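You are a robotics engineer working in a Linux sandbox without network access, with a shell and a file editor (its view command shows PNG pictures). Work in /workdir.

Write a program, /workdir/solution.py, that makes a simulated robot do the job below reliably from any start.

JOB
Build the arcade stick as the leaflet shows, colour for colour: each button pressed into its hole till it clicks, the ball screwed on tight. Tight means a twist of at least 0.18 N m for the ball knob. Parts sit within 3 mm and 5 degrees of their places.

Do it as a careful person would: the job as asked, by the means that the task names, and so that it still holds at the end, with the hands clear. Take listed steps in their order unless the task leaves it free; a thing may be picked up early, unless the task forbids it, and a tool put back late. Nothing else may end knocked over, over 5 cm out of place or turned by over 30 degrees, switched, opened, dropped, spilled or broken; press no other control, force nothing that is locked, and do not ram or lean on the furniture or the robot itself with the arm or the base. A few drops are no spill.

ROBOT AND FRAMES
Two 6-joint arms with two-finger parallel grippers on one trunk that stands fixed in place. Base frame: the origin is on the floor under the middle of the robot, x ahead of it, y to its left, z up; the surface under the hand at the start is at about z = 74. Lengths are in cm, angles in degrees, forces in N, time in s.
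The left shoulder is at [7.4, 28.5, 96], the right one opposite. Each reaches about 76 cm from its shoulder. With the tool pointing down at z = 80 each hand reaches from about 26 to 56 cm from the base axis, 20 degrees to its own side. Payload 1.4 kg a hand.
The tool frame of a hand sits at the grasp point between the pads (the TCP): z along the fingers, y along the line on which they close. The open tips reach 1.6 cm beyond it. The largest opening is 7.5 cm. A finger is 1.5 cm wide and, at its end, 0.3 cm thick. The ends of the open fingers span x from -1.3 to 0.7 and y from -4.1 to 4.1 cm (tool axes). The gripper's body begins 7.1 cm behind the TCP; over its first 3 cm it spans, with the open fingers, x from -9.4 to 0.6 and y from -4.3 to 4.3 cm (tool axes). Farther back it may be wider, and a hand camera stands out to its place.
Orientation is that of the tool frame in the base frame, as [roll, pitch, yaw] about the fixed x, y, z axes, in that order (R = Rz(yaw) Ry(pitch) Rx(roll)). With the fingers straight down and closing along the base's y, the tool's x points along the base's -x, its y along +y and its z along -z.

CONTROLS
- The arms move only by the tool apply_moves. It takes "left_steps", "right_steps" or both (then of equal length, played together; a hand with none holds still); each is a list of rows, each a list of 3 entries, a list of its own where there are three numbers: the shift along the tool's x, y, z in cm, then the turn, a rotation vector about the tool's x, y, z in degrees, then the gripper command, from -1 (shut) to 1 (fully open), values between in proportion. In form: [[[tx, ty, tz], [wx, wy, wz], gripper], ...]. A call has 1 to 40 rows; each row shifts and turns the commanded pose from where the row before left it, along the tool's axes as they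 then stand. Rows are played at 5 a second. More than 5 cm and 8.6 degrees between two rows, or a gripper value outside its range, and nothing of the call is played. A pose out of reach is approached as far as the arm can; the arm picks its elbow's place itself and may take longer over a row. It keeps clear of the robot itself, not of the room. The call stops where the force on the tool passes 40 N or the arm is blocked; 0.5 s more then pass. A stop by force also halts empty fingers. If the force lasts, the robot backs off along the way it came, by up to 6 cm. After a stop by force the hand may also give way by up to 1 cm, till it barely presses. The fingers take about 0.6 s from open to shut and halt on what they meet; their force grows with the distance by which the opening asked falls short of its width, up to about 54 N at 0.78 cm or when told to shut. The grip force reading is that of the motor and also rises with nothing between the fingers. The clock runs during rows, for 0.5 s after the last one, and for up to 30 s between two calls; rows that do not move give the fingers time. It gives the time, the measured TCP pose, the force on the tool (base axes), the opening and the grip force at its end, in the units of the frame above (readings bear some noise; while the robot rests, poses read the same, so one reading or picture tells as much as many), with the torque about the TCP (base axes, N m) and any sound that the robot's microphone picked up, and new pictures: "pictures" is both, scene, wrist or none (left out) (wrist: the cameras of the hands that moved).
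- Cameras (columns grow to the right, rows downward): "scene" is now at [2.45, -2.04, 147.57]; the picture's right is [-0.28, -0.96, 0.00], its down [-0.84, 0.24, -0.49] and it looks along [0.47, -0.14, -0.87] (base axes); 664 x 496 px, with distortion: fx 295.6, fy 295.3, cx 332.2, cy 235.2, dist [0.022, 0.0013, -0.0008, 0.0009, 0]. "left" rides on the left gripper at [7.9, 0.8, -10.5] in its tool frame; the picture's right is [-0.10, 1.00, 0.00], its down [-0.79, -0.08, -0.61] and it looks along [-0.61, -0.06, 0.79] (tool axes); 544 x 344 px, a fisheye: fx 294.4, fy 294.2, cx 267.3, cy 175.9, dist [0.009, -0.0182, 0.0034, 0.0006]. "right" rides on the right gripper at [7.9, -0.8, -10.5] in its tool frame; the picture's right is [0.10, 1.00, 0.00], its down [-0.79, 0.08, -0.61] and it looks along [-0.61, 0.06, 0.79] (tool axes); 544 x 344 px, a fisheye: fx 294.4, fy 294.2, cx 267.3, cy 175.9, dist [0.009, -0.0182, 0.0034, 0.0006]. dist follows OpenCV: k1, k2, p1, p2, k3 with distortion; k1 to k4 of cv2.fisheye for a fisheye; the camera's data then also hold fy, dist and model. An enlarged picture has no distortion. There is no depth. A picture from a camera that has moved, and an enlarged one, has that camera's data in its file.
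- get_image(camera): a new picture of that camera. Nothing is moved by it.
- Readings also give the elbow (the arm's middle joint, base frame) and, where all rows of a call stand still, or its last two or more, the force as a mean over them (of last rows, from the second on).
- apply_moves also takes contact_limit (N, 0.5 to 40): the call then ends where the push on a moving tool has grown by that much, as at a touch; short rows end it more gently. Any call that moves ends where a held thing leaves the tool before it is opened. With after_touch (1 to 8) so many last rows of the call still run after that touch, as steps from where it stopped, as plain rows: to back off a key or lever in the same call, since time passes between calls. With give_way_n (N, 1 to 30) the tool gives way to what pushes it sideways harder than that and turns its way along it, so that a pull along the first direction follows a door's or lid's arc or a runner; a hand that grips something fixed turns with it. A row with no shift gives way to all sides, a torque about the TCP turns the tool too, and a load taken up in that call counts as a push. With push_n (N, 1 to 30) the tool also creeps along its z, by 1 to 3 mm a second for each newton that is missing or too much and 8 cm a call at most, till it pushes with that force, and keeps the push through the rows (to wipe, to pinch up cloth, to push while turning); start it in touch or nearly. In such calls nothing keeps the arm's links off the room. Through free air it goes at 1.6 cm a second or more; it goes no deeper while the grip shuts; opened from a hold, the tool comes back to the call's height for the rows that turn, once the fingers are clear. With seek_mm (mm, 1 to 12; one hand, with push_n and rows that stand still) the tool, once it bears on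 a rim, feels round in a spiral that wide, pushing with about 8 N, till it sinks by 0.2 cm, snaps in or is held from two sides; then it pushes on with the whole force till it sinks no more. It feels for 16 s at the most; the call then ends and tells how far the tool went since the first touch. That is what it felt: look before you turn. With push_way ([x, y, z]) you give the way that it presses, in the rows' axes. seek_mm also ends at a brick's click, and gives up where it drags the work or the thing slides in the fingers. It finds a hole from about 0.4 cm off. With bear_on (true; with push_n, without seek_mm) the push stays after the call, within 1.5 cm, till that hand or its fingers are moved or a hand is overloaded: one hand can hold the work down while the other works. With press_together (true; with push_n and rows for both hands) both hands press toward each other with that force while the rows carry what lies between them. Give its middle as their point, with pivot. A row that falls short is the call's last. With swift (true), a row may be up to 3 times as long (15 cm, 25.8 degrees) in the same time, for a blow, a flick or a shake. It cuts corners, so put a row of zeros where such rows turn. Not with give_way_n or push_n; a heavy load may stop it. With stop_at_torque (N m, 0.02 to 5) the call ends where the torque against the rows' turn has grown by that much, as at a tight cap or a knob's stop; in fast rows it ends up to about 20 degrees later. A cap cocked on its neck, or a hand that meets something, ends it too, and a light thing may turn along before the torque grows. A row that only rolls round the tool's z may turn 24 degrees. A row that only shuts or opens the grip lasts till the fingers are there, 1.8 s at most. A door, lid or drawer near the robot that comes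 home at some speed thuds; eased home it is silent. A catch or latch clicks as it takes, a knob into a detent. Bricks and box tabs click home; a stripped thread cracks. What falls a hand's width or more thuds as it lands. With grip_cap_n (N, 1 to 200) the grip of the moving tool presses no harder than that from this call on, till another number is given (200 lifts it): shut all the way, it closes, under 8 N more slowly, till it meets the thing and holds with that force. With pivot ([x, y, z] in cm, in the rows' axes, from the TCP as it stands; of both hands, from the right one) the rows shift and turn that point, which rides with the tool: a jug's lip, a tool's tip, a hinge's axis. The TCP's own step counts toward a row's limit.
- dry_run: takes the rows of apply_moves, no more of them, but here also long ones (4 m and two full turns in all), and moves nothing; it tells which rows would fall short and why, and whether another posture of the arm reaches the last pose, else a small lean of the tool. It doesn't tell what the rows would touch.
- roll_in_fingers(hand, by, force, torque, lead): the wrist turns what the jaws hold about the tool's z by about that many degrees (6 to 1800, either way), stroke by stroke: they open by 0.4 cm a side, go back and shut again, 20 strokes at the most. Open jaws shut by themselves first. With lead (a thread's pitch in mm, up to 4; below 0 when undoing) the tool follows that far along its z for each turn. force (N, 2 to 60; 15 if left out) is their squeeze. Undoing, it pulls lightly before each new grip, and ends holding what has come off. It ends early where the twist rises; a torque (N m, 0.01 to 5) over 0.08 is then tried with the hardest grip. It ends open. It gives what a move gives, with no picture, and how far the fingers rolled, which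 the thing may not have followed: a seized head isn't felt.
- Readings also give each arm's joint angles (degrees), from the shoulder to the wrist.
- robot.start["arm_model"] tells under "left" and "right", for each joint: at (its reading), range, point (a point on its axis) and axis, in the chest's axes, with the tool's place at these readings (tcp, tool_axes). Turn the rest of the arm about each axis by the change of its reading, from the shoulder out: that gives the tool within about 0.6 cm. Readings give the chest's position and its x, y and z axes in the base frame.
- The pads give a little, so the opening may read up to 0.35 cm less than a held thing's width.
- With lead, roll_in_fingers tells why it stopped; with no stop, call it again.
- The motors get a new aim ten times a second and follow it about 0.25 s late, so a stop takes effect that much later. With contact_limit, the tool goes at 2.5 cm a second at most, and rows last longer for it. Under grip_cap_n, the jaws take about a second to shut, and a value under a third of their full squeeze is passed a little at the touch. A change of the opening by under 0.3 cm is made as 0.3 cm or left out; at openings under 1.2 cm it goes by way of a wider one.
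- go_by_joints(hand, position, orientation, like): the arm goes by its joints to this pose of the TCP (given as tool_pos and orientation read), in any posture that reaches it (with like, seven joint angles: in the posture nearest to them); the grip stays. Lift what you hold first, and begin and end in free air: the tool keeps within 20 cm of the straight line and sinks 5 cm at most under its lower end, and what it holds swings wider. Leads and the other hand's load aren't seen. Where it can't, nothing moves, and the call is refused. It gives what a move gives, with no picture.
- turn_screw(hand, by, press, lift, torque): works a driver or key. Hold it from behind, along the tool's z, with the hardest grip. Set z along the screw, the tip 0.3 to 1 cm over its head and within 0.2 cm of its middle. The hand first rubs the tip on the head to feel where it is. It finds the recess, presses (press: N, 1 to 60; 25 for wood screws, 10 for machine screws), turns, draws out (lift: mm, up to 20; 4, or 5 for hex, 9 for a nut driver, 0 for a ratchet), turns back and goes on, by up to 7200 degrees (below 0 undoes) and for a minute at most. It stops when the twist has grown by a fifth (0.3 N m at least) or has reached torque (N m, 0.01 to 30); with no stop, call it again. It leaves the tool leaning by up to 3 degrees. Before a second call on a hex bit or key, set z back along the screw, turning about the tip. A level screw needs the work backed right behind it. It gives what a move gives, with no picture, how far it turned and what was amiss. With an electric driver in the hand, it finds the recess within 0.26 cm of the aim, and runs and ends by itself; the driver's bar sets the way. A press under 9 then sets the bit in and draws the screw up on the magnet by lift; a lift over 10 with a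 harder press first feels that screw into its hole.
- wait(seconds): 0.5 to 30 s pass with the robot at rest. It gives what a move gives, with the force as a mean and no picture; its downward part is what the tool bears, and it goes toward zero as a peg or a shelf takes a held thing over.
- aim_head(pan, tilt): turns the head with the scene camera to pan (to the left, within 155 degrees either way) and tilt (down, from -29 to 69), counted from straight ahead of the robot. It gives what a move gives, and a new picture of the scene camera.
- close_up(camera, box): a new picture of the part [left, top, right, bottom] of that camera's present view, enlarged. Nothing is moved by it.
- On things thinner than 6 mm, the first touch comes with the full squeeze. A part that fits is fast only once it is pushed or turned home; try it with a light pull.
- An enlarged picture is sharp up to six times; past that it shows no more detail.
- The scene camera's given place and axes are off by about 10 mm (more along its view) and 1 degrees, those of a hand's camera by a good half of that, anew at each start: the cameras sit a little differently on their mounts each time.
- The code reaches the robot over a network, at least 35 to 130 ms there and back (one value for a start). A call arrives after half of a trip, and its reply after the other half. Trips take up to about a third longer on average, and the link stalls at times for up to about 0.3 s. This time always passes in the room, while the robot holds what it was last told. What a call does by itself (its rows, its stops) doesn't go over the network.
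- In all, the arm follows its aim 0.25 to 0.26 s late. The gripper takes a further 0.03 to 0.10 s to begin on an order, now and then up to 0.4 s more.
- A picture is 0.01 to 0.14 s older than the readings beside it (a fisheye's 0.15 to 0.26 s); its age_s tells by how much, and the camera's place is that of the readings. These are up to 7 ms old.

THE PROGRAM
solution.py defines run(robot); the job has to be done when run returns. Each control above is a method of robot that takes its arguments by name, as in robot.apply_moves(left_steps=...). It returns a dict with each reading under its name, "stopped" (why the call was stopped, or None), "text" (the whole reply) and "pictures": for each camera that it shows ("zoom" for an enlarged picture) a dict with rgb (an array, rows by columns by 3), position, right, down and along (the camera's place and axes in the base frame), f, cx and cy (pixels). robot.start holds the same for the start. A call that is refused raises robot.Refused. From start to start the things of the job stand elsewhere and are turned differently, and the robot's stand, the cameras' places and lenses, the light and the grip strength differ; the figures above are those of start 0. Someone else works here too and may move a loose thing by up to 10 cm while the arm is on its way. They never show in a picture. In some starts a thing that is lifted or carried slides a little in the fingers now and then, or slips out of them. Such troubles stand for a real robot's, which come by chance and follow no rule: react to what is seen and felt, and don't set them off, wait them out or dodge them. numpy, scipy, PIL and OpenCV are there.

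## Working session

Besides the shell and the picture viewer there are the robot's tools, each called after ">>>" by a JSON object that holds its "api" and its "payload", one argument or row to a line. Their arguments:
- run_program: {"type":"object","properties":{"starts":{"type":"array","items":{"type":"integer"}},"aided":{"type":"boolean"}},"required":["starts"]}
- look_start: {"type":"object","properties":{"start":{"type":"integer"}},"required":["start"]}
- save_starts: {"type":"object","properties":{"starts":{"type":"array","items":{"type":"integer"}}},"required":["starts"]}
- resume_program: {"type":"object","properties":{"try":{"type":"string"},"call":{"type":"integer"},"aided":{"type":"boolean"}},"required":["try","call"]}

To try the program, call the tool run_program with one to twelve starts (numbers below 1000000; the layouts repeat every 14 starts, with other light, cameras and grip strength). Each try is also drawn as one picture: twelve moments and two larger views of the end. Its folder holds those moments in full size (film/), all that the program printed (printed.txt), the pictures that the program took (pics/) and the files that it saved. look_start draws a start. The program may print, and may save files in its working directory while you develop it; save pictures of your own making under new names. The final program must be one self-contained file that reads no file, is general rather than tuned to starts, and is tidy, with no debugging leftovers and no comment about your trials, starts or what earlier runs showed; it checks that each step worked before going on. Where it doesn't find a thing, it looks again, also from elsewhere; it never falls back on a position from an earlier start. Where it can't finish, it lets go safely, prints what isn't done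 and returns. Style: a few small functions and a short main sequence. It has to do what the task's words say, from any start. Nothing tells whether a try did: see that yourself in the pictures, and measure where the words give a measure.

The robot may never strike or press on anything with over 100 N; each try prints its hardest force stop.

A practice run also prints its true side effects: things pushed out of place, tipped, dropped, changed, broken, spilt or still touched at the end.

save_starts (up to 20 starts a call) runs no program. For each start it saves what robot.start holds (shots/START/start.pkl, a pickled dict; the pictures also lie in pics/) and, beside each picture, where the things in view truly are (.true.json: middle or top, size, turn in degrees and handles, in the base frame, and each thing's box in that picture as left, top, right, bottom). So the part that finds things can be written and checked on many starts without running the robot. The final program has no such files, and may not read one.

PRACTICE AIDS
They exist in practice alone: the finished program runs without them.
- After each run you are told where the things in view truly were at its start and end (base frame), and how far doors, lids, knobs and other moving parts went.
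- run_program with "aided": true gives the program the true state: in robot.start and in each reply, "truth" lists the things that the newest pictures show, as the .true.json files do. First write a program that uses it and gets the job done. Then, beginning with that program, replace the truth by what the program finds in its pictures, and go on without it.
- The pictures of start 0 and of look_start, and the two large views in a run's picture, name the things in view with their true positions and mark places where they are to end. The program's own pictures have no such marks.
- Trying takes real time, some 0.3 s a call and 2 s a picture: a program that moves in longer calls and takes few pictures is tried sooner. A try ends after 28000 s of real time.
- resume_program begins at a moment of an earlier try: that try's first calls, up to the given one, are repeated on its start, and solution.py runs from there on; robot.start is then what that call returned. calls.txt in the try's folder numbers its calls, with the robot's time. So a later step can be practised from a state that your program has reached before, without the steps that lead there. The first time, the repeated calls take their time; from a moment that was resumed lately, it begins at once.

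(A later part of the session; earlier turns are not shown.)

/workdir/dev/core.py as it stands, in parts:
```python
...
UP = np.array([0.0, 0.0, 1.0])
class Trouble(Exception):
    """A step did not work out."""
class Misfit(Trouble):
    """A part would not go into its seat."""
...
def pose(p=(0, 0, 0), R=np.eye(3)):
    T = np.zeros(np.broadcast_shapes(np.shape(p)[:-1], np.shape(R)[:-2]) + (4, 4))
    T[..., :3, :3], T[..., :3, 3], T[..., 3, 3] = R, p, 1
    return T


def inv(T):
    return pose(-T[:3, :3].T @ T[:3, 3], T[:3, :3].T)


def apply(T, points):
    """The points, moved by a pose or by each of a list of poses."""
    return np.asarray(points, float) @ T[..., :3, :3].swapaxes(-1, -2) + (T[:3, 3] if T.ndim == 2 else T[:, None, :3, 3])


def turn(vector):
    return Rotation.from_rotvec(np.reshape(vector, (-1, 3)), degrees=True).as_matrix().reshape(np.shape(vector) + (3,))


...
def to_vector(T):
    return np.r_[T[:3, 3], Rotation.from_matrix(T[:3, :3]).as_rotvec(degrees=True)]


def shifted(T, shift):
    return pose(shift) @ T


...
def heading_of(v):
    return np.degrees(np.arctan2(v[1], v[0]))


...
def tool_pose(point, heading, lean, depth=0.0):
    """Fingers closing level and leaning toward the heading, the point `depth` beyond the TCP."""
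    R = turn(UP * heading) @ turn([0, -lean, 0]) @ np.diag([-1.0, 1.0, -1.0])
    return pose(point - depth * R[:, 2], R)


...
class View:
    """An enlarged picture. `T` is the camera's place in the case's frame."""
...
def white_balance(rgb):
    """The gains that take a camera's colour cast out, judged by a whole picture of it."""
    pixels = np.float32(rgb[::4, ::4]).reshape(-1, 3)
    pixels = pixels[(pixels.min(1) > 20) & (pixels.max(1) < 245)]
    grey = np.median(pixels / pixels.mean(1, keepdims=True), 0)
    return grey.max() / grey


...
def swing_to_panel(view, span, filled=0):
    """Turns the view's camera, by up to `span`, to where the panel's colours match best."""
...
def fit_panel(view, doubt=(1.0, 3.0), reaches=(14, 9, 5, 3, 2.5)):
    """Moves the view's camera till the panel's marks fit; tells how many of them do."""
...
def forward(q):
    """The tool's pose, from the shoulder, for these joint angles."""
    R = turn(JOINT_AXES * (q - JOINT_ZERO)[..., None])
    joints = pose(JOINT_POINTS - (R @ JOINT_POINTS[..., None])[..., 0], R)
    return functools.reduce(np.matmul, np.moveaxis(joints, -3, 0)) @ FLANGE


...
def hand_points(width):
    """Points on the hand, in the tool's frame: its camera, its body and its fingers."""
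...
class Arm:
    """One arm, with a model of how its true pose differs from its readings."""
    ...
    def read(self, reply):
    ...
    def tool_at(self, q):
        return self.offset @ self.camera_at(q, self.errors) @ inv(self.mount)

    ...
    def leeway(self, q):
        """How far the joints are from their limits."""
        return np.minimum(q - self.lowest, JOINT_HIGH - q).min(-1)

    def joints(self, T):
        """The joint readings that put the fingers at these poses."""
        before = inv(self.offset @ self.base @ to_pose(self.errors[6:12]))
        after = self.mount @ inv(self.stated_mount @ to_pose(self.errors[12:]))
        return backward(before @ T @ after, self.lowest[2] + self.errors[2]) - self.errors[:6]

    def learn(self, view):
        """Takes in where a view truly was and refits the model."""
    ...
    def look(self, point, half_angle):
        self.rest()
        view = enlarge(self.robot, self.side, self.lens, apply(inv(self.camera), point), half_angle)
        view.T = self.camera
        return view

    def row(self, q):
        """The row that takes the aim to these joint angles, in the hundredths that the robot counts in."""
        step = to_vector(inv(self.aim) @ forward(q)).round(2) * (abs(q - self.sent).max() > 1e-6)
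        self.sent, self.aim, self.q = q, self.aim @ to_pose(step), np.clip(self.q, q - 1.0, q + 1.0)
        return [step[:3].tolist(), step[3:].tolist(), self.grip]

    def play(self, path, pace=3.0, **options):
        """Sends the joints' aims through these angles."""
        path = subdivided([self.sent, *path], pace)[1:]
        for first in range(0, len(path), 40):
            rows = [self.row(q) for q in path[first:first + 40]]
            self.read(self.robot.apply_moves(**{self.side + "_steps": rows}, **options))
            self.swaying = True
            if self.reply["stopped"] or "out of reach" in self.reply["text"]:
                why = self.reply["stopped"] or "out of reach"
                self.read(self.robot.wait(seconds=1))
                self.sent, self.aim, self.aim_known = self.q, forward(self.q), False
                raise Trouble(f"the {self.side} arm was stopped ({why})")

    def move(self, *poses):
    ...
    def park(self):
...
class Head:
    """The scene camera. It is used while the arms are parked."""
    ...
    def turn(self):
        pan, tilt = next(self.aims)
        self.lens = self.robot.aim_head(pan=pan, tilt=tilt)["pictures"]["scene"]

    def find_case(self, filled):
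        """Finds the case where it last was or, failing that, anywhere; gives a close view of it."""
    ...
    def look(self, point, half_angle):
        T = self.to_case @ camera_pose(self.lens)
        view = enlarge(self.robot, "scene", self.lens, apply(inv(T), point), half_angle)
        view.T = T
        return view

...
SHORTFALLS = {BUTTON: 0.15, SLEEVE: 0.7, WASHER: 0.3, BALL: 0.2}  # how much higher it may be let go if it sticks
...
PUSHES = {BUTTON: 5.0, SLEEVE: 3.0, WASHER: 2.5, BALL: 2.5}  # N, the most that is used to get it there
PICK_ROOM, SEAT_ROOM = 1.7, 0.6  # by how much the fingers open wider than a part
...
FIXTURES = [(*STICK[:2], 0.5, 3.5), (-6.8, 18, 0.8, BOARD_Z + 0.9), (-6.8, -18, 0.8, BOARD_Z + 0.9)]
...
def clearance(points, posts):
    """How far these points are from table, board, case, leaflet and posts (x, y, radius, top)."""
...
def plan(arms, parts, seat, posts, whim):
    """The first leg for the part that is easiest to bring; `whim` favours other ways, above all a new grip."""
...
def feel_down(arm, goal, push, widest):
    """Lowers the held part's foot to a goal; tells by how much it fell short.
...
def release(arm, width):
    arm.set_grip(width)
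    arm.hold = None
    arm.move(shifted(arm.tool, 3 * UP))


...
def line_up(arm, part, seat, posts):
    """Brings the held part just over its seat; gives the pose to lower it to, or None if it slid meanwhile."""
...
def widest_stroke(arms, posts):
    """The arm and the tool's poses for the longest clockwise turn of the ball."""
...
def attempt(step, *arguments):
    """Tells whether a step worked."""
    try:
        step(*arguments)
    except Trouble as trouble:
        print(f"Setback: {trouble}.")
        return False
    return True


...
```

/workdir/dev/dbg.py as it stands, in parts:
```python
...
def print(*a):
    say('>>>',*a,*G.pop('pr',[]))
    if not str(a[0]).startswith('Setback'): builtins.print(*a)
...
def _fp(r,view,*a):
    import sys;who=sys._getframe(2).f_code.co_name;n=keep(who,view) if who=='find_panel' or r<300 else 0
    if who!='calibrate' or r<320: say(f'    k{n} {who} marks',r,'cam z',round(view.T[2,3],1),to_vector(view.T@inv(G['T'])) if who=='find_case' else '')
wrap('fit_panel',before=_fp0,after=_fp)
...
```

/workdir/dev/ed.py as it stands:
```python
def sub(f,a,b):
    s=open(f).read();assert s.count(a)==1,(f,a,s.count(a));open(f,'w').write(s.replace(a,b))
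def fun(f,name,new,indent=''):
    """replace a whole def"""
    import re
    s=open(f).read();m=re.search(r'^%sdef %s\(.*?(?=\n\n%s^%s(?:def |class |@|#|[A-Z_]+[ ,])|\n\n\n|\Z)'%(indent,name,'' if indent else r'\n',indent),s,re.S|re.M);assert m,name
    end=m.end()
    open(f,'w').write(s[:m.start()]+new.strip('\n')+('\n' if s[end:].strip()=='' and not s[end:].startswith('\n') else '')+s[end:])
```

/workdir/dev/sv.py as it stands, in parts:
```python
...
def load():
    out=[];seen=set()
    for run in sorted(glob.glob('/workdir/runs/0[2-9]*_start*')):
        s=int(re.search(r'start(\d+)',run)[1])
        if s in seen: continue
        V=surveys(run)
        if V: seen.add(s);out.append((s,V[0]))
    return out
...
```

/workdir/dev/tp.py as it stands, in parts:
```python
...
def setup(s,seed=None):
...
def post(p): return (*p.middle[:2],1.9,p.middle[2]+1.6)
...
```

```bash
cd /workdir/dev; cat mont.py | head -20; python3 - <<'EOF'
from PIL import Image
fs=['010','014','017','021']
ims=[Image.open(f'/workdir/runs/043_start107/pics/{f}_zoom.png').convert('RGB') for f in fs]
import pickle,numpy as np
ims.append(Image.fromarray(pickle.load(open('/workdir/runs/043_start104/k001_calibrate.pkl','rb'))['rgb']))
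h=400;ims=[i.resize((int(i.width*h/i.height),h)) for i in ims]
W=sum(i.width for i in ims);M=Image.new('RGB',(W,h));x=0
for i in ims: M.paste(i,(x,0));x+=i.width
M.save('/tmp/a.png');print(M.size)
EOF
cat ../runs/043_start107/calls.txt | cut -c1-120; awk '/== blue ball/{f=1} f' ../runs/043_start101/dbg.txt | grep -v "survey\|find_case" | cut -c1-420 | sed -n '1,200p' | grep -n "" | sed -n '12,75p'
```

```text
import sys,cv2,numpy as np
def mont(files,out,cols=2,scale=1):
    ims=[cv2.imread(f) if isinstance(f,str) else f for f in files]
    ims=[cv2.resize(i,None,fx=scale,fy=scale,interpolation=cv2.INTER_AREA if scale<1 else cv2.INTER_CUBIC) for i in ims]
    H=max(i.shape[0] for i in ims);W=max(i.shape[1] for i in ims)
    rows=(len(ims)+cols-1)//cols
    o=np.zeros((rows*H,cols*W,3),np.uint8)
    for k,i in enumerate(ims):
        o[k//cols*H:k//cols*H+i.shape[0],k%cols*W:k%cols*W+i.shape[1]]=i
        if isinstance(files[k],str): cv2.putText(o,files[k].split('/')[-1][:-4],(k%cols*W+3,k//cols*H+14),0,0.45,(0,255,255),1)
    cv2.imwrite(out,o)
if __name__=='__main__':
    mont(sys.argv[4:],sys.argv[1],int(sys.argv[2]),float(sys.argv[3]))
(2000, 400)
1 2.6 s apply_moves
2 3.6 s apply_moves
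3 4.7 s aim_head
4 4.8 s get_image
5 6.8 s close_up
6 7.2 s close_up
7 11.8 s apply_moves
8 12.8 s apply_moves
9 12.9 s close_up
10 16.2 s apply_moves
11 17.2 s apply_moves
12 17.2 s close_up
13 20.5 s apply_moves
14 21.5 s apply_moves
15 21.6 s close_up
16 25.5 s apply_moves
17 26.5 s apply_moves
18 26.6 s close_up
19 32.1 s apply_moves
12:    k133 find_panel marks 119 cam z 7.7 
13:      offset [-0.16 -0.1  -0.13] [-0.09  0.32  0.04]
14:    k134 find_hold blue ball OK 0.99 0.90 [-0.02  7.8   5.98] d [-0.01 -0.01  0.  ] tilt 0.2 
15:    feel 0.09 4 foot [-0.05  0.01  0.13] | 0.9(1.5) 0.5(1.0) 0.1(0.4)
16:    k135 seated blue ball OK 0.87 0.97 [0.   7.8  4.87] d [0.  0.  0.7] tilt 0.1 
17:  stroke left 18 56
18:    k136 find_part blue ball OK 0.93 0.91 [-0.04  7.75  4.86] d [-0.04 -0.05 -0.  ] tilt 0.1 
19:    k137 find_part blue ball OK 0.88 0.89 [-0.09  7.84  4.88] d [-0.09  0.04  0.02] tilt 0.1 
20:    stroke 0.02 6 36 0.13 tool [-0.54  7.85  4.55] dq [ 0.65  0.46  0.62 -0.63 -1.55  1.03] F [1.5, -1.8, 2.7] w 3.33 32.8
21:    stroke 0.05 17 25 0.11 tool [-0.2   8.17  4.47] dq [ 0.14  0.91 -0.    0.13 -0.81  0.41] F [-2.2, 0.2, 1.2] w 3.36 22.1
22:    stroke 0.08 17 25 0.08 tool [-0.25  8.11  4.74] dq [ 0.19  1.48 -0.92  0.66 -0.55  0.38] F [-13.5, 4.4, 1.2] w 3.33 21.8
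23:    stroke 0.07 17 25 0.07 tool [-0.24  8.02  5.09] dq [ 0.31  2.   -1.91  1.06 -1.    0.43] F [-12.4, 4.7, 1.2] w 3.29 21.6
24:    k138 find_part blue ball OK 0.86 0.85 [0.05 7.75 4.8 ] d [ 0.04 -0.05 -0.07] tilt 0.1 
25:    stroke 0.10 17 25 0.1 tool [-0.24  8.05  4.94] dq [ 0.24  1.61 -0.83 -0.31 -0.69  0.08] F [-11.3, 4.5, 1.8] w 3.33 21.1
26:    stroke 0.18 17 25 0.14 tool [-0.14  8.02  5.04] dq [ 0.16  1.69 -1.26  0.56 -0.26  0.45] F [-15.6, 5.5, 3.2] w 3.33 21.4
27:    k139 find_part blue ball OK 0.87 0.90 [0.01 7.8  4.82] d [ 0.   -0.   -0.05] tilt 0.1 
28:    stroke 0.00 6 36 0.1 tool [-0.6   7.84  4.7 ] dq [ 0.25  0.36  0.66 -0.07 -1.03  0.71] F [4.3, -3.5, 1.3] w 3.33 32.5
29:    stroke 0.07 17 25 0.09 tool [-0.24  8.05  4.97] dq [ 0.19  1.51 -0.9   0.38 -0.47  0.06] F [-13.1, 5.2, 1.4] w 3.36 21.6
30:    k140 find_part blue ball OK 0.84 0.88 [0.01 7.82 4.8 ] d [ 0.01  0.02 -0.06] tilt 0.1 
31:    stroke 0.10 17 25 0.1 tool [-0.21  8.06  4.7 ] dq [ 0.31  1.96 -1.95  1.9  -1.    1.01] F [-8.1, 3.4, 1.1] w 3.33 21.1
32:    stroke 0.07 17 25 0.09 tool [-0.23  8.16  4.92] dq [ 0.18  2.2  -2.14  1.19 -0.77  0.16] F [-10.4, 4.5, 1.6] w 3.29 21.7
33:    stroke 0.11 17 25 0.13 tool [-0.16  8.19  4.83] dq [ 0.2   1.4  -0.25 -0.   -0.2   0.03] F [-14.8, 5.3, 2.2] w 3.33 21.7
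34:    stroke 0.12 17 25 0.11 tool [-0.17  7.96  4.85] dq [ 0.2   1.27 -0.82  0.74 -0.81  0.22] F [-15.9, 5.5, 1.9] w 3.36 21.3
35:    k141 find_part blue ball OK 0.81 0.89 [-0.01  7.77  4.82] d [-0.01 -0.03 -0.04] tilt 0.1 
36:    stroke 0.02 17 25 0.14 tool [-0.19  8.02  4.92] dq [ 0.33  1.56 -1.41  1.08 -0.86  0.68] F [5.9, -0.6, 0.9] w 3.36 22.6
37:    stroke 0.13 17 25 0.11 tool [-0.17  7.96  5.21] dq [ 0.23  1.67 -0.73  0.12 -0.81  0.04] F [-10.3, 3.9, 1.9] w 3.29 20.8
38:    stroke 0.04 17 25 0.06 tool [-0.2   8.02  4.98] dq [ 0.2   1.5  -0.29 -0.19 -0.17  0.14] F [-13.9, 4.6, 2.4] w 3.29 21.8
39:    stroke 0.14 17 25 0.1 tool [-0.13  8.23  4.89] dq [ 0.16  1.42 -0.7   0.82 -0.7   0.29] F [-16.3, 4.9, 2.2] w 3.33 22.7
40:    k142 find_part blue ball OK 0.85 0.90 [0.03 7.78 4.77] d [ 0.03 -0.02 -0.09] tilt 0.1 
41:    stroke 0.07 17 25 0.07 tool [-0.22  8.11  4.62] dq [ 0.19  1.53 -0.86 -0.03 -0.5   0.08] F [-12.0, 3.8, 2.6] w 3.36 23.5
42:    stroke 0.09 17 25 0.08 tool [-0.2   8.09  4.8 ] dq [ 0.19  1.46 -0.81  0.59 -0.72  0.64] F [-12.8, 3.9, 0.9] w 3.33 22.0
43:    stroke 0.07 17 25 0.09 tool [-0.15  8.15  4.97] dq [ 0.17  1.58 -0.89  0.23 -0.61 -0.11] F [-3.0, 1.6, 1.8] w 3.25 21.0
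44:    stroke 0.09 17 25 0.09 tool [-0.2   8.12  4.87] dq [ 0.18  1.94 -2.16  1.88 -0.8   0.75] F [-10.8, 3.7, 0.7] w 3.33 22.1
45:    k143 find_part blue ball OK 0.88 0.86 [0.05 7.82 4.75] d [ 0.05  0.02 -0.12] tilt 0.1 
46:    stroke 0.07 17 25 0.06 tool [-0.2   8.2   4.88] dq [ 0.23  1.37 -0.74 -0.24 -0.47 -0.  ] F [-12.2, 4.7, 1.4] w 3.36 21.7
47:    stroke 0.10 17 25 0.1 tool [-0.18  8.03  4.98] dq [ 0.19  1.4  -0.57 -0.1  -0.45  0.04] F [-15.0, 6.3, 2.2] w 3.36 21.6
48:    stroke 0.06 17 25 0.05 tool [-0.34  8.12  4.61] dq [ 0.3   1.75 -1.64  0.29 -1.09  0.06] F [-12.4, 3.9, 1.8] w 3.33 21.6
49:    stroke 0.10 17 25 0.1 tool [-0.22  8.11  4.82] dq [ 0.29  1.64 -1.24  0.84 -0.47  0.28] F [-14.3, 5.3, 2.2] w 3.29 20.5
50:    k144 find_part blue ball OK 0.90 0.84 [0.04 7.76 4.79] d [ 0.04 -0.04 -0.08] tilt 0.1 
51:    stroke 0.16 17 25 0.16 tool [-0.19  8.15  5.14] dq [ 0.15  1.8  -0.94  0.4  -0.55  0.07] F [-0.2, 0.7, 2.1] w 3.33 21.5
52:    k145 find_part blue ball OK 0.90 0.86 [-0.05  7.8   4.84] d [-0.05 -0.   -0.02] tilt 0.1 
53:    stroke 0.11 6 36 0.14 tool [-0.49  7.8   4.77] dq [ 0.41  0.8   0.07  0.41 -1.71  0.59] F [3.4, -3.1, 3.7] w 3.33 33.6
54:    stroke 0.11 17 25 0.15 tool [-0.08  8.22  4.81] dq [ 0.06  1.29 -0.47 -0.6  -0.81  0.39] F [1.8, 0.2, 0.8] w 3.36 21.9
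55:    stroke 0.16 17 25 0.18 tool [-0.21  8.13  4.91] dq [ 0.25  1.68 -1.12  0.8  -1.15  1.12] F [-9.4, 2.2, 2.2] w 3.29 23.4
56:    k146 find_part blue ball OK 0.88 0.82 [0.05 7.82 4.86] d [ 0.05  0.02 -0.01] tilt 0.1 
57:   !! 901 apply_moves ["left hand out of reach, approached as far as the arm can: row 1 (row 1: the arm can't take that pose from this posture; short by 0.0 cm and 4.0 degrees)"]
58:>>> Setback: the left arm was stopped (out of reach).
59:== blue ball [0.  7.8 0. ] call 902 t 1492.4 wall 2268
60:    k147 seated blue ball OK 0.86 0.96 [0.   7.8  4.25] d [0.   0.   0.09] tilt 0.0 
61:  stroke left 18 56
62:    k148 find_part blue ball OK 0.91 0.88 [-0.04  7.8   4.26] d [-0.05 -0.01  0.01] tilt 0.0 
63:    k149 find_part blue ball OK 0.88 0.86 [-0.07  7.75  4.26] d [-0.08 -0.05  0.01] tilt 0.0 
64:   !! 918 apply_moves ["left hand out of reach, approached as far as the arm can: row 1 (row 1: the arm can't take that pose from this posture; short by 0.0 cm and 3.0 degrees)"]
65:>>> Setback: the left arm was stopped (out of reach).
66:== blue ball [0.  7.8 0. ] call 919 t 1524.3 wall 2317
67:    k150 seated blue ball OK 0.86 0.96 [0.01 7.8  4.25] d [0.01 0.   0.08] tilt 0.1 
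68:  stroke left 18 56
69:    k151 find_part blue ball OK 0.93 0.91 [-0.01  7.78  4.23] d [-0.02 -0.02 -0.02] tilt 0.1 
70:    k152 find_part blue ball OK 0.86 0.86 [-0.07  7.82  4.3 ] d [-0.08  0.02  0.05] tilt 0.1 
71:   !! 934 apply_moves ["left hand out of reach, approached as far as the arm can: row 1 (row 1: the arm can't take that pose from this posture; short by 0.0 cm and 3.0 degrees)"]
72:>>> Setback: the left arm was stopped (out of reach).
73:== blue ball [0.  7.8 0. ] call 935 t 1555.3 wall 2358
74:    k153 seated blue ball OK 0.86 0.96 [0.01 7.8  4.24] d [ 0.01 -0.    0.08] tilt 0.1 
75:  stroke left 18 56
```

View /tmp/a.png

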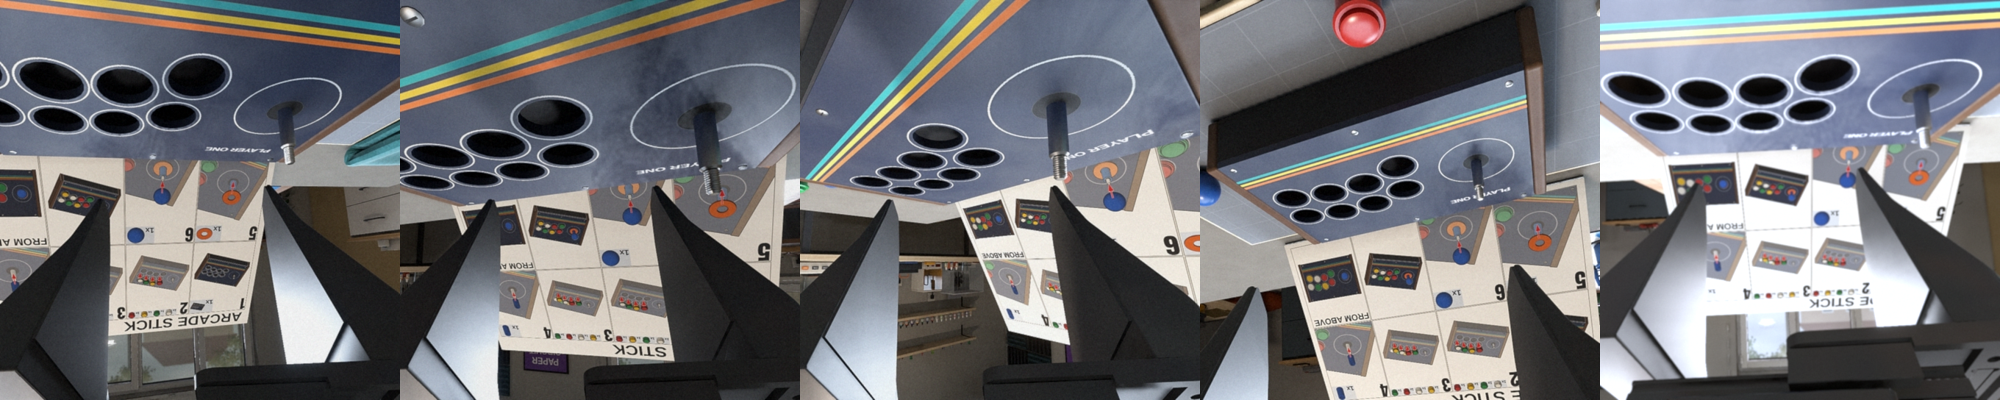

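```bash
cd /workdir/dev; cat reg.py | head -30; cat ../runs/043_start107/pics/010_zoom.json | head -c 900; echo; awk '/== blue ball/{f=1} f' ../runs/043_start101/dbg.txt | grep -v "survey\|find_case" | cut -c1-220 | tail -22; sed -n '895,903p;912,919p' ../runs/043_start101/calls.txt
```

```text
import sys,glob,re,pickle,numpy as np
from core import *
np.set_printoptions(precision=2,suppress=True,linewidth=200)
def mkview(d):
    v=View.__new__(View);v.rgb=d['rgb'].astype(np.float32);v.f=d['f'];v.centre=d['centre'];v.size=np.array(v.rgb.shape[1::-1]);v.T=d['T'].copy();v.jaws=d.get('jaws');return v
def records(pats):
    for pat in pats:
      for run in sorted(glob.glob('/workdir/runs/'+pat)):
        try: L=open(run+'/dbg.txt').read().split('\n')
        except Exception: continue
        for l in L:
            m=re.match(r'\s+k(\d+) (\w+) (\w+) (\w+) (OK|none) ([\d.]+) ([\d.]+) \[(.*?)\] d .*? tilt ([\d.]+) \(array\(\[(.*?)\]\), (\S+),',l)
            if not m: continue
            f=glob.glob(f'{run}/k{int(m[1]):03d}_*.pkl')
            if not f: continue
            yield dict(f=f[0],who=m[2],colour=m[3],shape=m[4],ok=m[5]=='OK',share=float(m[6]),cs=float(m[7]),m=np.array(m[8].split(),float),true=np.array(m[10].split(','),float),ttilt=m[11])
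if __name__=='__main__':
    out=[]
    for r in records(['02[2-7]_*']):
        d=pickle.load(open(r['f'],'rb'));v=mkview(d);sh=globals()[r['shape'].upper()];T=d['P']
        pts,uv,ac=trace(v,sh,T);per=v.f/np.linalg.norm(T[:3,3]-v.T[:3,3])
        found,good=find_edges(blur(v.rgb,.8),uv,ac,max(round(per*.04),2));good&=v.inside(uv)
        e=abs(((found-uv)*ac).sum(1));r['per']=per
        r['sh']=[((e<max(.8,per*k))&good).mean() for k in (0,.02,.03)]
        p=apply(T,sh.face(apply(inv(T),v.T[:3,3])));uv=v.pixel(p[v.shows(p)])
        r['rgb']=sample(v.rgb,uv) if len(uv) else np.zeros((1,3),np.float32)
        out.append(r)
    pickle.dump(out,open('/tmp/reg.pkl','wb'));print(len(out))
{"position": [52.23, 7.19, 89.86], "right": [-0.1624, 0.9849, 0.0608], "down": [0.1362, -0.0386, 0.9899], "along": [0.9773, 0.1691, -0.1277], "f": 371.2, "cx": 245.4, "cy": 297.5, "age_s": 0.198}
    k157 find_part blue ball OK 0.91 0.86 [0.01 7.85 4.25] d [ 0.    0.05 -0.  ] tilt 0.1 
    k158 find_part blue ball OK 0.85 0.89 [-0.07  7.81  4.27] d [-0.08  0.01  0.03] tilt 0.1 
   !! 967 apply_moves ["left hand out of reach, approached as far as the arm can: row 1 (row 1: the arm can't take that pose from this posture; short by 0.0 cm and 3.0 degrees)"]
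>>> Setback: the left arm was stopped (out of reach).
== blue ball [0.  7.8 0. ] call 968 t 1616.6 wall 2442
    k159 seated blue ball OK 0.84 0.96 [0.01 7.8  4.24] d [ 0.01 -0.    0.08] tilt 0.1 
  stroke left 18 56
    k160 find_part blue ball OK 0.96 0.93 [-0.04  7.76  4.2 ] d [-0.05 -0.04 -0.04] tilt 0.1 
    k161 find_part blue ball OK 0.88 0.85 [-0.06  7.81  4.34] d [-0.07  0.01  0.1 ] tilt 0.1 
    stroke 0.25 6 36 0.35 tool [-0.34  7.79  3.99] dq [ 0.36 -0.15  0.53  0.57 -2.3   1.7 ] F [1.6, -1.5, 0.5] w 3.25 34.4
    k162 find_part blue ball OK 0.92 0.85 [0.04 7.79 4.19] d [ 0.03 -0.01 -0.05] tilt 0.1 
    stroke 0.27 6 40 0.36 tool [0.05 7.7  4.73] dq [ 0.3   0.83  0.17  0.33 -2.67  1.38] F [-0.3, -1.8, 2.2] w 3.33 37.9
    k163 find_part blue ball OK 0.90 0.82 [-0.02  7.8   4.28] d [-0.03 -0.    0.03] tilt 0.1 
    stroke 0.33 6 44 0.41 tool [-0.24  7.79  4.47] dq [ 0.55  0.73  0.34  0.43 -3.22  2.03] F [-6.0, 0.4, 3.3] w 3.33 37.9
    k164 find_part blue ball OK 0.90 0.82 [0.04 7.79 4.25] d [ 0.03 -0.    0.  ] tilt 0.1 
    stroke 0.67 6 48 0.79 tool [-0.22  7.79  4.61] dq [ 0.67  0.53  0.41  0.77 -4.38  3.04] F [-2.6, -0.6, 3.1] w 3.33 45.8
    k165 find_part blue ball OK 0.90 0.91 [-0.03  7.81  4.23] d [-0.04  0.01 -0.01] tilt 0.1 
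    stroke 0.44 6 48 0.55 tool [-0.07  7.71  4.06] dq [ 0.39  0.26  0.38  0.93 -3.2   2.32] F [2.0, -3.3, 0.3] w 3.29 45.4
== blue ball [0.  7.8 0. ] call 1013 t 1687.9 wall 2551
    k166 seated blue ball OK 0.88 0.96 [0.02 7.8  4.23] d [ 0.02 -0.    0.07] tilt 0.0 
>>> The arcade stick is built.
end call 1015 t 1695.7 wall 2562
895 1483.8 s apply_moves
896 1484.6 s apply_moves
897 1485.6 s apply_moves
898 1485.7 s close_up
899 1487.4 s apply_moves
900 1489.2 s apply_moves
901 1490.8 s apply_moves
902 1492.4 s wait
903 1500.0 s apply_moves
912 1514.8 s apply_moves
913 1515.6 s apply_moves
914 1516.6 s apply_moves
915 1516.7 s close_up
916 1518.8 s apply_moves
917 1521.1 s apply_moves
918 1522.8 s apply_moves
919 1524.3 s wait
```

```bash
cd /workdir/dev; cat > x.py <<'EOF'
from core import *
import pickle
np.set_printoptions(precision=1,suppress=True,linewidth=200)
d=pickle.load(open('/workdir/runs/043_start101/ck902.pkl','rb'));arms=[]
for v in d['arms']:
    a=Arm.__new__(Arm);a.__dict__.update(v);arms.append(a)
print(arms[0].q,arms[0].sent,arms[0].width,arms[0].twist)
off=arms[0].offset
arms[0].offset=np.eye(4)
a,t=widest_stroke(arms,d['posts']);a.offset=off
print(a.joints(t));print(a.lowest)
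EOF
python3 x.py; grep -l "out of reach" ../runs/03[3-9]*/dbg.txt ../runs/04*/dbg.txt; grep -h "out of reach, app" ../runs/03[3-9]*/dbg.txt ../runs/04[0-2]*/dbg.txt | cut -c1-250 | head
```

```text
[-31.5  55.   72.4  -4.2  18.3 -11.1] [-31.5  55.   72.4  -4.2  18.3 -11.1] 4.83 0.02
[[-36.1  66.7  46.6  22.8  42.1 -34.3]
 [-35.4  63.2  54.1  15.5  38.1 -29.2]
 [-34.6  60.6  59.8   9.8  33.8 -24.5]
 [-33.7  58.7  64.1   5.2  29.3 -20.2]
 [-32.8  57.2  67.5   1.6  24.6 -16.2]
 [-31.8  56.   70.1  -1.2  19.8 -12.5]
 [-30.8  55.2  72.   -3.2  14.8  -8.9]
 [-29.7  54.7  73.2  -4.6   9.8  -5.4]
 [-28.6  54.4  73.9  -5.3   4.7  -2. ]
 [-27.5  54.4  73.9  -5.4  -0.4   1.4]
 [-26.4  54.6  73.4  -4.9  -5.5   4.8]
 [-25.3  55.1  72.3  -3.7 -10.5   8.2]
 [-24.2  55.9  70.5  -1.8 -15.5  11.8]
 [-23.2  57.   68.1   0.8 -20.4  15.6]
 [-22.3  58.5  64.8   4.2 -25.1  19.5]
 [-21.4  60.4  60.7   8.5 -29.7  23.8]
 [-20.6  62.8  55.3  14.  -34.   28.4]
 [-19.9  66.1  48.2  20.9 -38.1  33.5]]
[-123.  -63.   33.  -86.  -83. -116.]
../runs/037_start73/dbg.txt
../runs/037_start87/dbg.txt
../runs/043_start101/dbg.txt
   !! 913 apply_moves ["left hand out of reach, approached as far as the arm can: row 1 (row 1: the arm can't take that pose from this posture; short by 0.0 cm and 4.0 degrees)"]
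   !! 930 apply_moves ["left hand out of reach, approached as far as the arm can: row 1 (row 1: the arm can't take that pose from this posture; short by 0.0 cm and 3.0 degrees)"]
   !! 882 apply_moves ["left hand out of reach, approached as far as the arm can: row 1 (row 1: the arm can't take that pose from this posture; short by 0.0 cm and 3.0 degrees)"]
```

```bash
cd /workdir/dev; cat > x.py <<'EOF'
from core import *
import json,pickle
from PIL import Image
np.set_printoptions(precision=2,suppress=True,linewidth=200)
R='/workdir/runs/043_start107/pics/'
def pic(n):
    d=json.load(open(R+n+'.json'));d['rgb']=np.array(Image.open(R+n+'.png').convert('RGB'));return d
class Rob:
    seq=iter(['005_zoom','006_zoom'])
    def get_image(s,camera): return {'pictures':{'scene':pic('004_scene')}}
    def aim_head(s,**k): return {'pictures':{'scene':pic('003_scene')}}
    def close_up(s,**k): return {'pictures':{'zoom':pic(next(s.seq))}}
h=Head(Rob());h.turn();h.find_case(0);case=inv(h.to_case);print(case[:3,3],heading_of(case[:3,0]))
tc=inv(pose(case[:3,3],turn(UP*heading_of(case[:3,0]))))
gains=white_balance(pic('000_left')['rgb'])
for n in ['010','014','017','021']:
    v=View(pic(n+'_zoom'));v.rgb*=gains;T0=tc@v.T;best=None
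    for span in (12,):
        v.T=T0;swing_to_panel(v,span);s=to_vector(inv(T0)@v.T);r=fit_panel(v);print(n,span,'swing',s[3:],'fit',r,v.T[:3,3]-T0[:3,3],to_vector(inv(T0)@v.T)[3:])
    for d in itertools.product((-1.5,0,1.5),repeat=3):
        v.T=shifted(T0,d);swing_to_panel(v,12);r=fit_panel(v)
        if best is None or r>best[0]: best=(r,v.T,d)
    print('   best',best[0],best[2],'cam',T0[:3,3],'err',best[1][:3,3]-T0[:3,3],to_vector(inv(T0)@best[1])[3:])
EOF
python3 x.py
```

```text
[69.99 11.62 80.66] 0.6521512072148956
010 12 swing [-4.5  -3.75 -0.  ] fit 81 [ 2.26 -2.36 -0.08] [-0.54  2.26  2.61]
   best 449 (1.5, 0, -1.5) cam [-17.81  -4.23   9.2 ] err [3.03 2.02 0.11] [ 1.59  1.73 -1.2 ]
014 12 swing [-3.75  9.75  5.  ] fit 98 [0.03 0.65 0.09] [-4.51  8.53  4.22]
   best 450 (0, -1.5, 1.5) cam [-15.01   4.17   6.39] err [2.49 1.3  0.04] [ 1.84  1.57 -2.07]
017 12 swing [-0.75  6.75  5.  ] fit 525 [1.78 0.89 0.11] [ 1.35  1.63 -3.06]
   best 525 (0, -1.5, 0) cam [-12.66  12.92   7.24] err [1.78 0.89 0.11] [ 1.35  1.63 -3.06]
021 12 swing [-0.    3.75  0.  ] fit 564 [2.37 1.11 0.18] [ 1.53  1.79 -2.1 ]
   best 564 (-1.5, -1.5, -1.5) cam [-36.98   9.83  20.84] err [2.37 1.11 0.18] [ 1.53  1.79 -2.1 ]
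```

```bash
cd /workdir/dev; cat > x.py <<'EOF'
from ed import *
fun('m7_hand.py','calibrate','''def sight_panel(arm, swing, lean, distance, span):
    """Looks at the panel from one side, if the arm gets there; tells whether its model has learnt from that."""
    heading = heading_of(-arm.base[:3, 3]) + swing
    T, sight = tool_pose(np.zeros(3), heading, lean), turn(UP * heading) @ turn([0, 70 - lean, 0])[:, 0]
    poses = [shifted(T, -d * sight - (T @ arm.mount)[:3, 3]) for d in range(distance, 60)]
    reachable = [q for q in arm.joints(np.array(poses)) if arm.leeway(q) > 6]
    if not reachable:
        return False
    arm.play(reachable[:1])
    view = arm.look(np.zeros(3), 32 if distance < 40 else 22)
    swing_to_panel(view, span if arm.sightings else 12)
    found = fit_panel(view) > 300
    if found:
        arm.learn(view)
    return found


def calibrate(arm):
    """Learns from pictures of the panel, from afar at first, where the hand's camera truly is."""
    sides = [(0, 40, 42), (0, 25, 30), (-35, 25, 26), (0, 15, 42), (35, 25, 26), (30, 45, 20), (0, 45, 17), (-30, 45, 20)]
    for span in (5.25, 12):
        sides = [side for side in sides if not sight_panel(arm, *side, span)]
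    arm.park()
    if len(arm.sightings) < 3:
        raise Trouble(f"the {arm.side} hand's camera did not find the case")''')
sub('m3_arm.py','''            if self.reply["stopped"] or "out of reach" in self.reply["text"]:
                why = self.reply["stopped"] or "out of reach"
                self.read(self.robot.wait(seconds=1))
                self.sent, self.aim, self.aim_known = self.q, forward(self.q), False
                raise Trouble(f"the {self.side} arm was stopped ({why})")
''','''            why = self.reply["stopped"] or ("out of reach" if "out of reach" in self.reply["text"] else None)
            self.aim_known &= not why
            if self.reply["stopped"] or (why and np.any([row[:2] for row in rows])):  # a load may bend a still arm
                self.read(self.robot.wait(seconds=1))
                self.sent, self.aim = self.q, forward(self.q)
                raise Trouble(f"the {self.side} arm was stopped ({why})")
''')
sub('dbg.py',"if who!='calibrate' or r<320:","if who!='sight_panel' or r<320:")
EOF
python3 x.py && ./mk.sh full.py && cat > x.py <<'EOF'
from tp import *
import core
for s in range(14):
    arms,parts=setup(s);out=[]
    for a in arms:
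        a.sent=a.q=a.parking;log=[]
        def play(path,pace=3,a=a,log=log,**k):
            for q in path:
                qs=np.linspace(a.sent,q,30);P=apply(a.tool_at(qs[0])[None]@np.eye(4),hand_points(7.5))
                g=min(clearance(apply(a.tool_at(x),hand_points(7.5)),FIXTURES+[post(p) for p in parts]).min() for x in qs)
                a.sent=a.q=q;log.append(g)
        a.play=play;a.look=lambda *x:None;a.learn=lambda v,a=a:a.sightings.append(0)
        core.swing_to_panel=lambda *x:0;core.fit_panel=lambda *x:400
        a.park=lambda a=a:a.play([a.parking])
        core.calibrate(a);out.append(f'{a.side[0]} '+' '.join(f'{g:.1f}' for g in log))
    print(s,*out,sep=' | ')
EOF
python3 x.py
```

```text
0 | l 16.9 4.8 2.3 1.9 2.2 | r 18.2 10.7 7.1 6.8 5.1 3.7 3.0 3.0
1 | l 17.3 12.7 4.3 2.4 1.8 2.1 | r 18.1 11.3 10.3 9.2 5.2 3.9 3.5 3.5
2 | l 17.4 15.5 5.1 2.6 1.7 1.9 | r 17.3 16.4 5.1 3.8 3.8 3.8
3 | l 17.5 5.9 2.7 1.4 2.0 | r 17.5 11.1 5.1 3.9 3.3 3.3
4 | l 17.4 12.7 4.4 2.4 1.8 2.1 | r 17.9 11.3 10.5 5.1 3.8 3.5 3.5
5 | l 17.4 9.9 4.4 2.5 1.7 1.9 | r 17.3 11.7 11.6 5.1 3.9 3.9 4.0
6 | l 17.4 15.5 5.1 2.7 1.7 1.9 | r 17.2 13.6 5.1 3.8 3.8 3.8
7 | l 17.3 12.8 4.3 2.4 1.8 2.2 | r 17.5 11.3 7.1 6.9 5.1 3.9 3.5 3.5
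8 | l 17.4 16.8 5.2 3.2 1.8 1.8 | r 17.5 8.9 6.8 6.8 11.1
9 | l 17.4 16.1 5.1 3.4 1.9 1.9 | r 17.9 9.8 7.2 7.2 12.5
10 | l 17.4 12.7 4.4 2.3 1.7 2.1 | r 17.6 11.3 7.0 6.8 5.1 3.8 3.5 3.5
11 | l 17.5 9.9 4.5 2.6 1.7 2.0 | r 18.0 11.7 11.2 5.1 3.8 3.8 4.0
12 | l 17.3 9.9 4.5 2.6 1.7 2.0 | r 17.3 11.7 5.1 3.8 3.8 4.0
13 | l 17.5 6.4 2.8 1.5 2.1 | r 17.6 11.1 5.1 3.8 3.4 3.4
```

```bash
cd /workdir/runs; for s in 110 111; do grep -B7 -A8 "stopped in row 1 (right hand): the force on the tool passed its limit at 40 N (the readings are from after the stop); the commanded pose is now th$" 043_start$s/dbg.txt | head -0; grep -n -B6 -A7 "^   !! .*force on the tool" 043_start$s/dbg.txt | grep -v "survey\|find_case\|offset\|find_panel" | cut -c1-700; done
```

```text
203-    k91 find_hold yellow button OK 0.84 0.90 [-1.6  -9.25  4.73] d [0.11 0.05 0.26] tilt 1.1 
206-    k93 find_hold yellow button OK 0.87 0.85 [-1.97 -9.41  2.37] d [-0.01  0.    0.  ] tilt 0.6 
207:   !! 495 apply_moves ['stopped in row 1 (right hand): the force on the tool passed its limit at 40 N (the readings are from after the stop); the commanded pose is now the measured one']
208-    feel EXC 16 foot [-0.01 -0.04 -0.19] | 1.4(0.5) 1.2(0.6) 0.9(0.5) 0.7(0.2) 0.6(0.5) 0.5(0.7) 0.5(0.7) 0.5(0.7,0.5:4) 0.4(0.7,1:4) 0.4(0.5,1.5:3) 0.4(0.5,2:5) 0.4(0.4,2.5:6) 0.3(0.4,3:6) 0.3(0.5,2.5:5) 0.3(0.4,3:5)
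209-    feel 1.52 12 foot [0.15 0.37 1.64] | 2.0(0.7) 1.9(0.7) 1.7(0.7) 1.7(2.1) 1.6(2.9) 1.6(2.9) 1.6(2.9,0.5:-0) 1.6(2.9,1:1) 1.5(2.7,1.5:1) 1.6(2.8,1:-0) 1.5(2.1,1.5:2)
210->>> Setback: the right arm was stopped (stopped in row 1 (right hand): the force on the tool passed its limit at 40 N (the readings are from after the stop); the commanded pose is now the measured one). 4:3[-13.7  22.   -1.8]
212-    k94 seated yellow button none 0.31 0.00 [-1.9  -9.54 -0.4 ] d [-0.    0.01  0.1 ] tilt 2.9 
214-    k95 inspect yellow button OK 0.67 0.98 [-14.09  22.35  -3.14] d [ 0.49 -0.15  0.46] tilt 0.3 
--
221-    k99 find_hold yellow button OK 0.84 0.87 [-1.86 -9.3   4.62] d [0.03 0.01 0.02] tilt 1.1 
224-    k101 find_hold yellow button OK 0.89 0.85 [-1.85 -9.51  2.37] d [-0.01  0.    0.01] tilt 0.7 
225:   !! 563 apply_moves ['stopped in row 1 (right hand): the force on the tool passed its limit at 40 N (the readings are from after the stop); the commanded pose is now the measured one']
226-    feel EXC 18 foot [-0.05  0.02 -0.4 ] | 1.4(0.9) 1.1(0.4) 0.9(0.1) 0.6(0.6) 0.5(0.2) 0.5(0.3) 0.5(0.4) 0.5(0.3) 0.4(0.3,0.5:4) 0.4(0.3,1:6) 0.4(0.3,1.5:6) 0.3(0.3,2:6) 0.4(0.4,1.5:5) 0.3(0.5,2:5) 0.3(0.4,2.5:7) 0.3(0.5,3:8) 0.2(0.7,3.5:6)
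227-    feel 1.52 9 foot [0.21 0.46 1.64] | 2.0(1.1) 1.6(0.8) 1.5(0.5) 1.6(1.5) 1.7(3.8) 1.6(4.2,0.5:-1) 1.5(4.3,1:-0) 1.5(4.1,1.5:1)
228->>> Setback: the right arm was stopped (stopped in row 1 (right hand): the force on the tool passed its limit at 40 N (the readings are from after the stop); the commanded pose is now the measured one). 4:1[-13.6  22.4  -1.4]
230-    k102 seated yellow button none 0.30 0.00 [-1.91 -9.57 -0.4 ] d [-0.01 -0.02  0.1 ] tilt 3.1 
232-    k103 inspect yellow button OK 0.66 0.98 [-13.85  22.85  -3.12] d [ 0.43 -0.24  0.48] tilt 0.3 
220-    k107 find_hold yellow button OK 0.91 0.87 [-2.05 -9.88  4.3 ] d [-0.14 -0.08  0.  ] tilt 0.3 
223-    k109 find_hold yellow button OK 0.93 0.92 [-1.88 -9.49  2.51] d [ 0.02  0.01 -0.01] tilt 0.4 
224:   !! 536 apply_moves ['stopped in row 1 (right hand): the force on the tool passed its limit at 40 N (the readings are from after the stop); the commanded pose is now the measured one']
225-    feel EXC 15 foot [ 0.04  0.01 -0.37] | 1.5(0.6) 1.3(0.5) 1.3(0.8) 0.9(0.6) 0.6(0.6) 0.6(0.6) 0.5(0.6) 0.5(0.6) 0.5(0.2,0.5:6) 0.5(0.5) 0.5(0.4,0.5:5) 0.5(0.5,1:5) 0.5(0.2,1.5:5) 0.4(0.2,2:6)
226-    feel 1.44 11 foot [ 0.14 -0.11  1.5 ] | 2.3(1.1) 2.1(1.1) 1.9(1.1) 1.6(1.1) 1.5(1.1) 1.5(1.0) 1.5(1.3) 1.5(1.3,0.5:3) 1.5(1.4,1:3) 1.4(1.2,1.5:4)
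227->>> Setback: the right arm was stopped (stopped in row 1 (right hand): the force on the tool passed its limit at 40 N (the readings are from after the stop); the commanded pose is now the measured one). 3:1[-11.7 -24.4  -1.8]
229-    k110 seated yellow button none 0.34 0.00 [-1.91 -9.54 -0.46] d [-0.01  0.01  0.04] tilt 1.4 
231-    k111 inspect yellow button OK 0.74 0.97 [-11.92 -24.51  -3.2 ] d [ 0.62 -0.56  0.4 ] tilt 0.4 
```

```bash
cd /workdir/runs; python3 - <<'EOF'
import glob,re,collections
st=collections.defaultdict(list)
for f in sorted(glob.glob('03[379]_start*/dbg.txt')+glob.glob('043_start*/dbg.txt')):
    hole=None;plan=None
    for l in open(f):
        m=re.match(r'== (\w+) (\w+) \[(.*?)\]',l)
        if m: hole=tuple(map(float,m[3].split()))[:2] if m[2]=='button' else None
        m=re.match(r'  plan (\w+) lean (\d+) .* to (None|\()',l)
        if m: plan=(m[1][0],int(m[2]),m[3]=='None');first=True
        m=re.match(r'    feel (\S+) (\d+) foot \[(.*?)\]',l)
        if m and hole and plan[2] and (m[1]=='EXC' or float(m[1])<1.0):
            loads=[float(x) for x in re.findall(r',([\d.]+):',l)]
            st[hole].append((m[1],max(loads+[0]),plan[0],plan[1],float(m[3].split()[2])))
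for h,v in st.items():
    L=[x[1] for x in v]
    print(h,len(v),'EXC',[(x[1],x[2],x[3],x[4]) for x in v if x[0]=='EXC'],'load>=2:',sum(l>=2 for l in L),'jump<-.2:',sum(x[0]!='EXC' and float(x[0])<-.2 for x in v),'short',sum(x[0]!='EXC' and float(x[0])>.15 for x in v))
EOF
```

```text
(1.6, 0.8) 48 EXC [(3.5, 'r', 40, -0.16), (4.5, 'r', 44, -0.31), (4.5, 'r', 44, -0.4)] load>=2: 17 jump<-.2: 13 short 0
(2.8, -2.85) 46 EXC [(4.0, 'r', 44, -0.42)] load>=2: 16 jump<-.2: 19 short 0
(2.8, -6.5) 45 EXC [] load>=2: 11 jump<-.2: 15 short 0
(2.0, -10.15) 46 EXC [(3.5, 'r', 44, -0.01), (2.5, 'r', 40, -0.38)] load>=2: 20 jump<-.2: 15 short 0
(-2.3, 1.4) 44 EXC [] load>=2: 10 jump<-.2: 14 short 0
(-1.1, -2.25) 45 EXC [(1.5, 'r', 36, -0.2)] load>=2: 10 jump<-.2: 16 short 0
(-1.1, -5.9) 43 EXC [] load>=2: 13 jump<-.2: 13 short 0
(-1.9, -9.55) 47 EXC [(4.5, 'r', 44, -0.2), (3.0, 'r', 40, -0.19), (3.5, 'r', 40, -0.4), (2.0, 'r', 36, -0.37)] load>=2: 18 jump<-.2: 14 short 0
```

```bash
cd /workdir/dev; cat > x.py <<'EOF'
from ed import *
fun('m7_hand.py','insert','''def lower(arm, part, goal):
    """Lowers the held part into its seat; tells whether it got there."""
    try:
        return feel_down(arm, goal, PUSHES[part.shape], 0.3) < SHORTFALLS[part.shape]
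    except Trouble:  # a part that catches and then jumps in can set off the force stop
        miss = (arm.tool @ arm.hold)[:3, 3] - goal
        if miss[2] > 0.1 or np.hypot(*miss[:2]) > 0.3:
            raise
        return True


def insert(arm, part, seat, posts):
    """Puts the held part into its hole or onto the shaft."""
    for _ in range(4):
        T = line_up(arm, part, seat, posts)
        if T is not None and lower(arm, part, T[:3, 3]):
            release(arm, 2 * part.shape.radius + SEAT_ROOM)
            return
    raise Misfit(f"the {part} would not go in")''')
sub('m8_job.py','''    except Trouble as trouble:
        parts = [''','''    except (Trouble, robot.Refused) as trouble:
        parts = [''')
EOF
python3 x.py && ./mk.sh; awk 'length>120{print FILENAME":"FNR": "length": "$0}' m[0-9]_*.py; python3 -m pyflakes core.py 2>&1 | head; for n in $(grep -oE "^(def|class) \w+|^    def \w+" core.py | awk '{print $2}' | sort -u) $(grep -oE "^[A-Z_]+(, [A-Z_]+)* =" core.py | tr -d ',='); do c=$(grep -cw $n core.py); [ $c -lt 2 ] && echo "unused $n"; done; cat mk.sh
```

```text
m1_geom.py:39: 121:     return np.asarray(points, float) @ T[..., :3, :3].swapaxes(-1, -2) + (T[:3, 3] if T.ndim == 2 else T[:, None, :3, 3])
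m3_arm.py:68: 125:     points += [(x, y, z) for x, z in ((-9.8, -5.5), (-6.5, -5.5), (-2.7, -7.1), (0.6, -7.1)) for y in (-4.3, -1.5, 1.5, 4.3)]
m3_arm.py:182: 132:         lifts = np.r_[0, np.clip(10 - from_case, 1, 7.5) - points[:, 2], TRUNK_TOP + 2 - z - 3 * np.maximum(x - TRUNK_FRONT - 1, 0)]
m4_shape.py:77: 124: BALL = Shape("ball", [(0, 0)] + [(1.75 * np.sin(a), BALL_CENTRE - 1.75 * np.cos(a)) for a in np.linspace(0.445, np.pi, 40)])
m5_scene.py:108: 142:             flat = sample(view.rgb, view.pixel(middle + grid((-half_angle, half_angle), (-1.5 * half_angle, 1.5 * half_angle), 0.07) @ sheet))
m6_plan.py:43: 122:     costs[usable] = (np.where(gap > -0.15, 0.4 / np.maximum(gap, 0.012), np.inf) + 5 / np.maximum(slack[usable] - 3, 0.15)
m7_hand.py:22: 122:     sides = [(0, 40, 42), (0, 25, 30), (-35, 25, 26), (0, 15, 42), (35, 25, 26), (30, 45, 20), (0, 45, 17), (-30, 45, 20)]
m7_hand.py:53: 124:     found = fit_panel(view, (0.4, 1.0), (8, 5, 3, 2.5)) > 45 and np.linalg.norm(to_vector(view.T @ inv(believed))[3:]) < 2.5
m7_hand.py:74: 122:     tilts = itertools.product((0, -8, 8, -16, 16) if shape is not BALL else (0,), (0, -7, 7) if shape is WASHER else (0,))
m7_hand.py:77: 127:     T = see(view, shape, part.colour, guesses, 0.7, np.linspace(-0.6, 0.6, 5), (0.4,) * 3 + (0.1 if shape is BALL else 4,) * 3)
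m8_job.py:73: 125:         parts = [part for part in parts if floor_z(part.middle) == 0 and failures < 3] or parts  # the panel is cleared first
python3.13: No module named pyflakes
unused __str__
#!/bin/bash
cd /workdir/dev; cat $(ls m[0-9]_*.py) > core.py
[ -n "$1" ] && cat core.py dbg.py "$@" > ../solution.py
true
```

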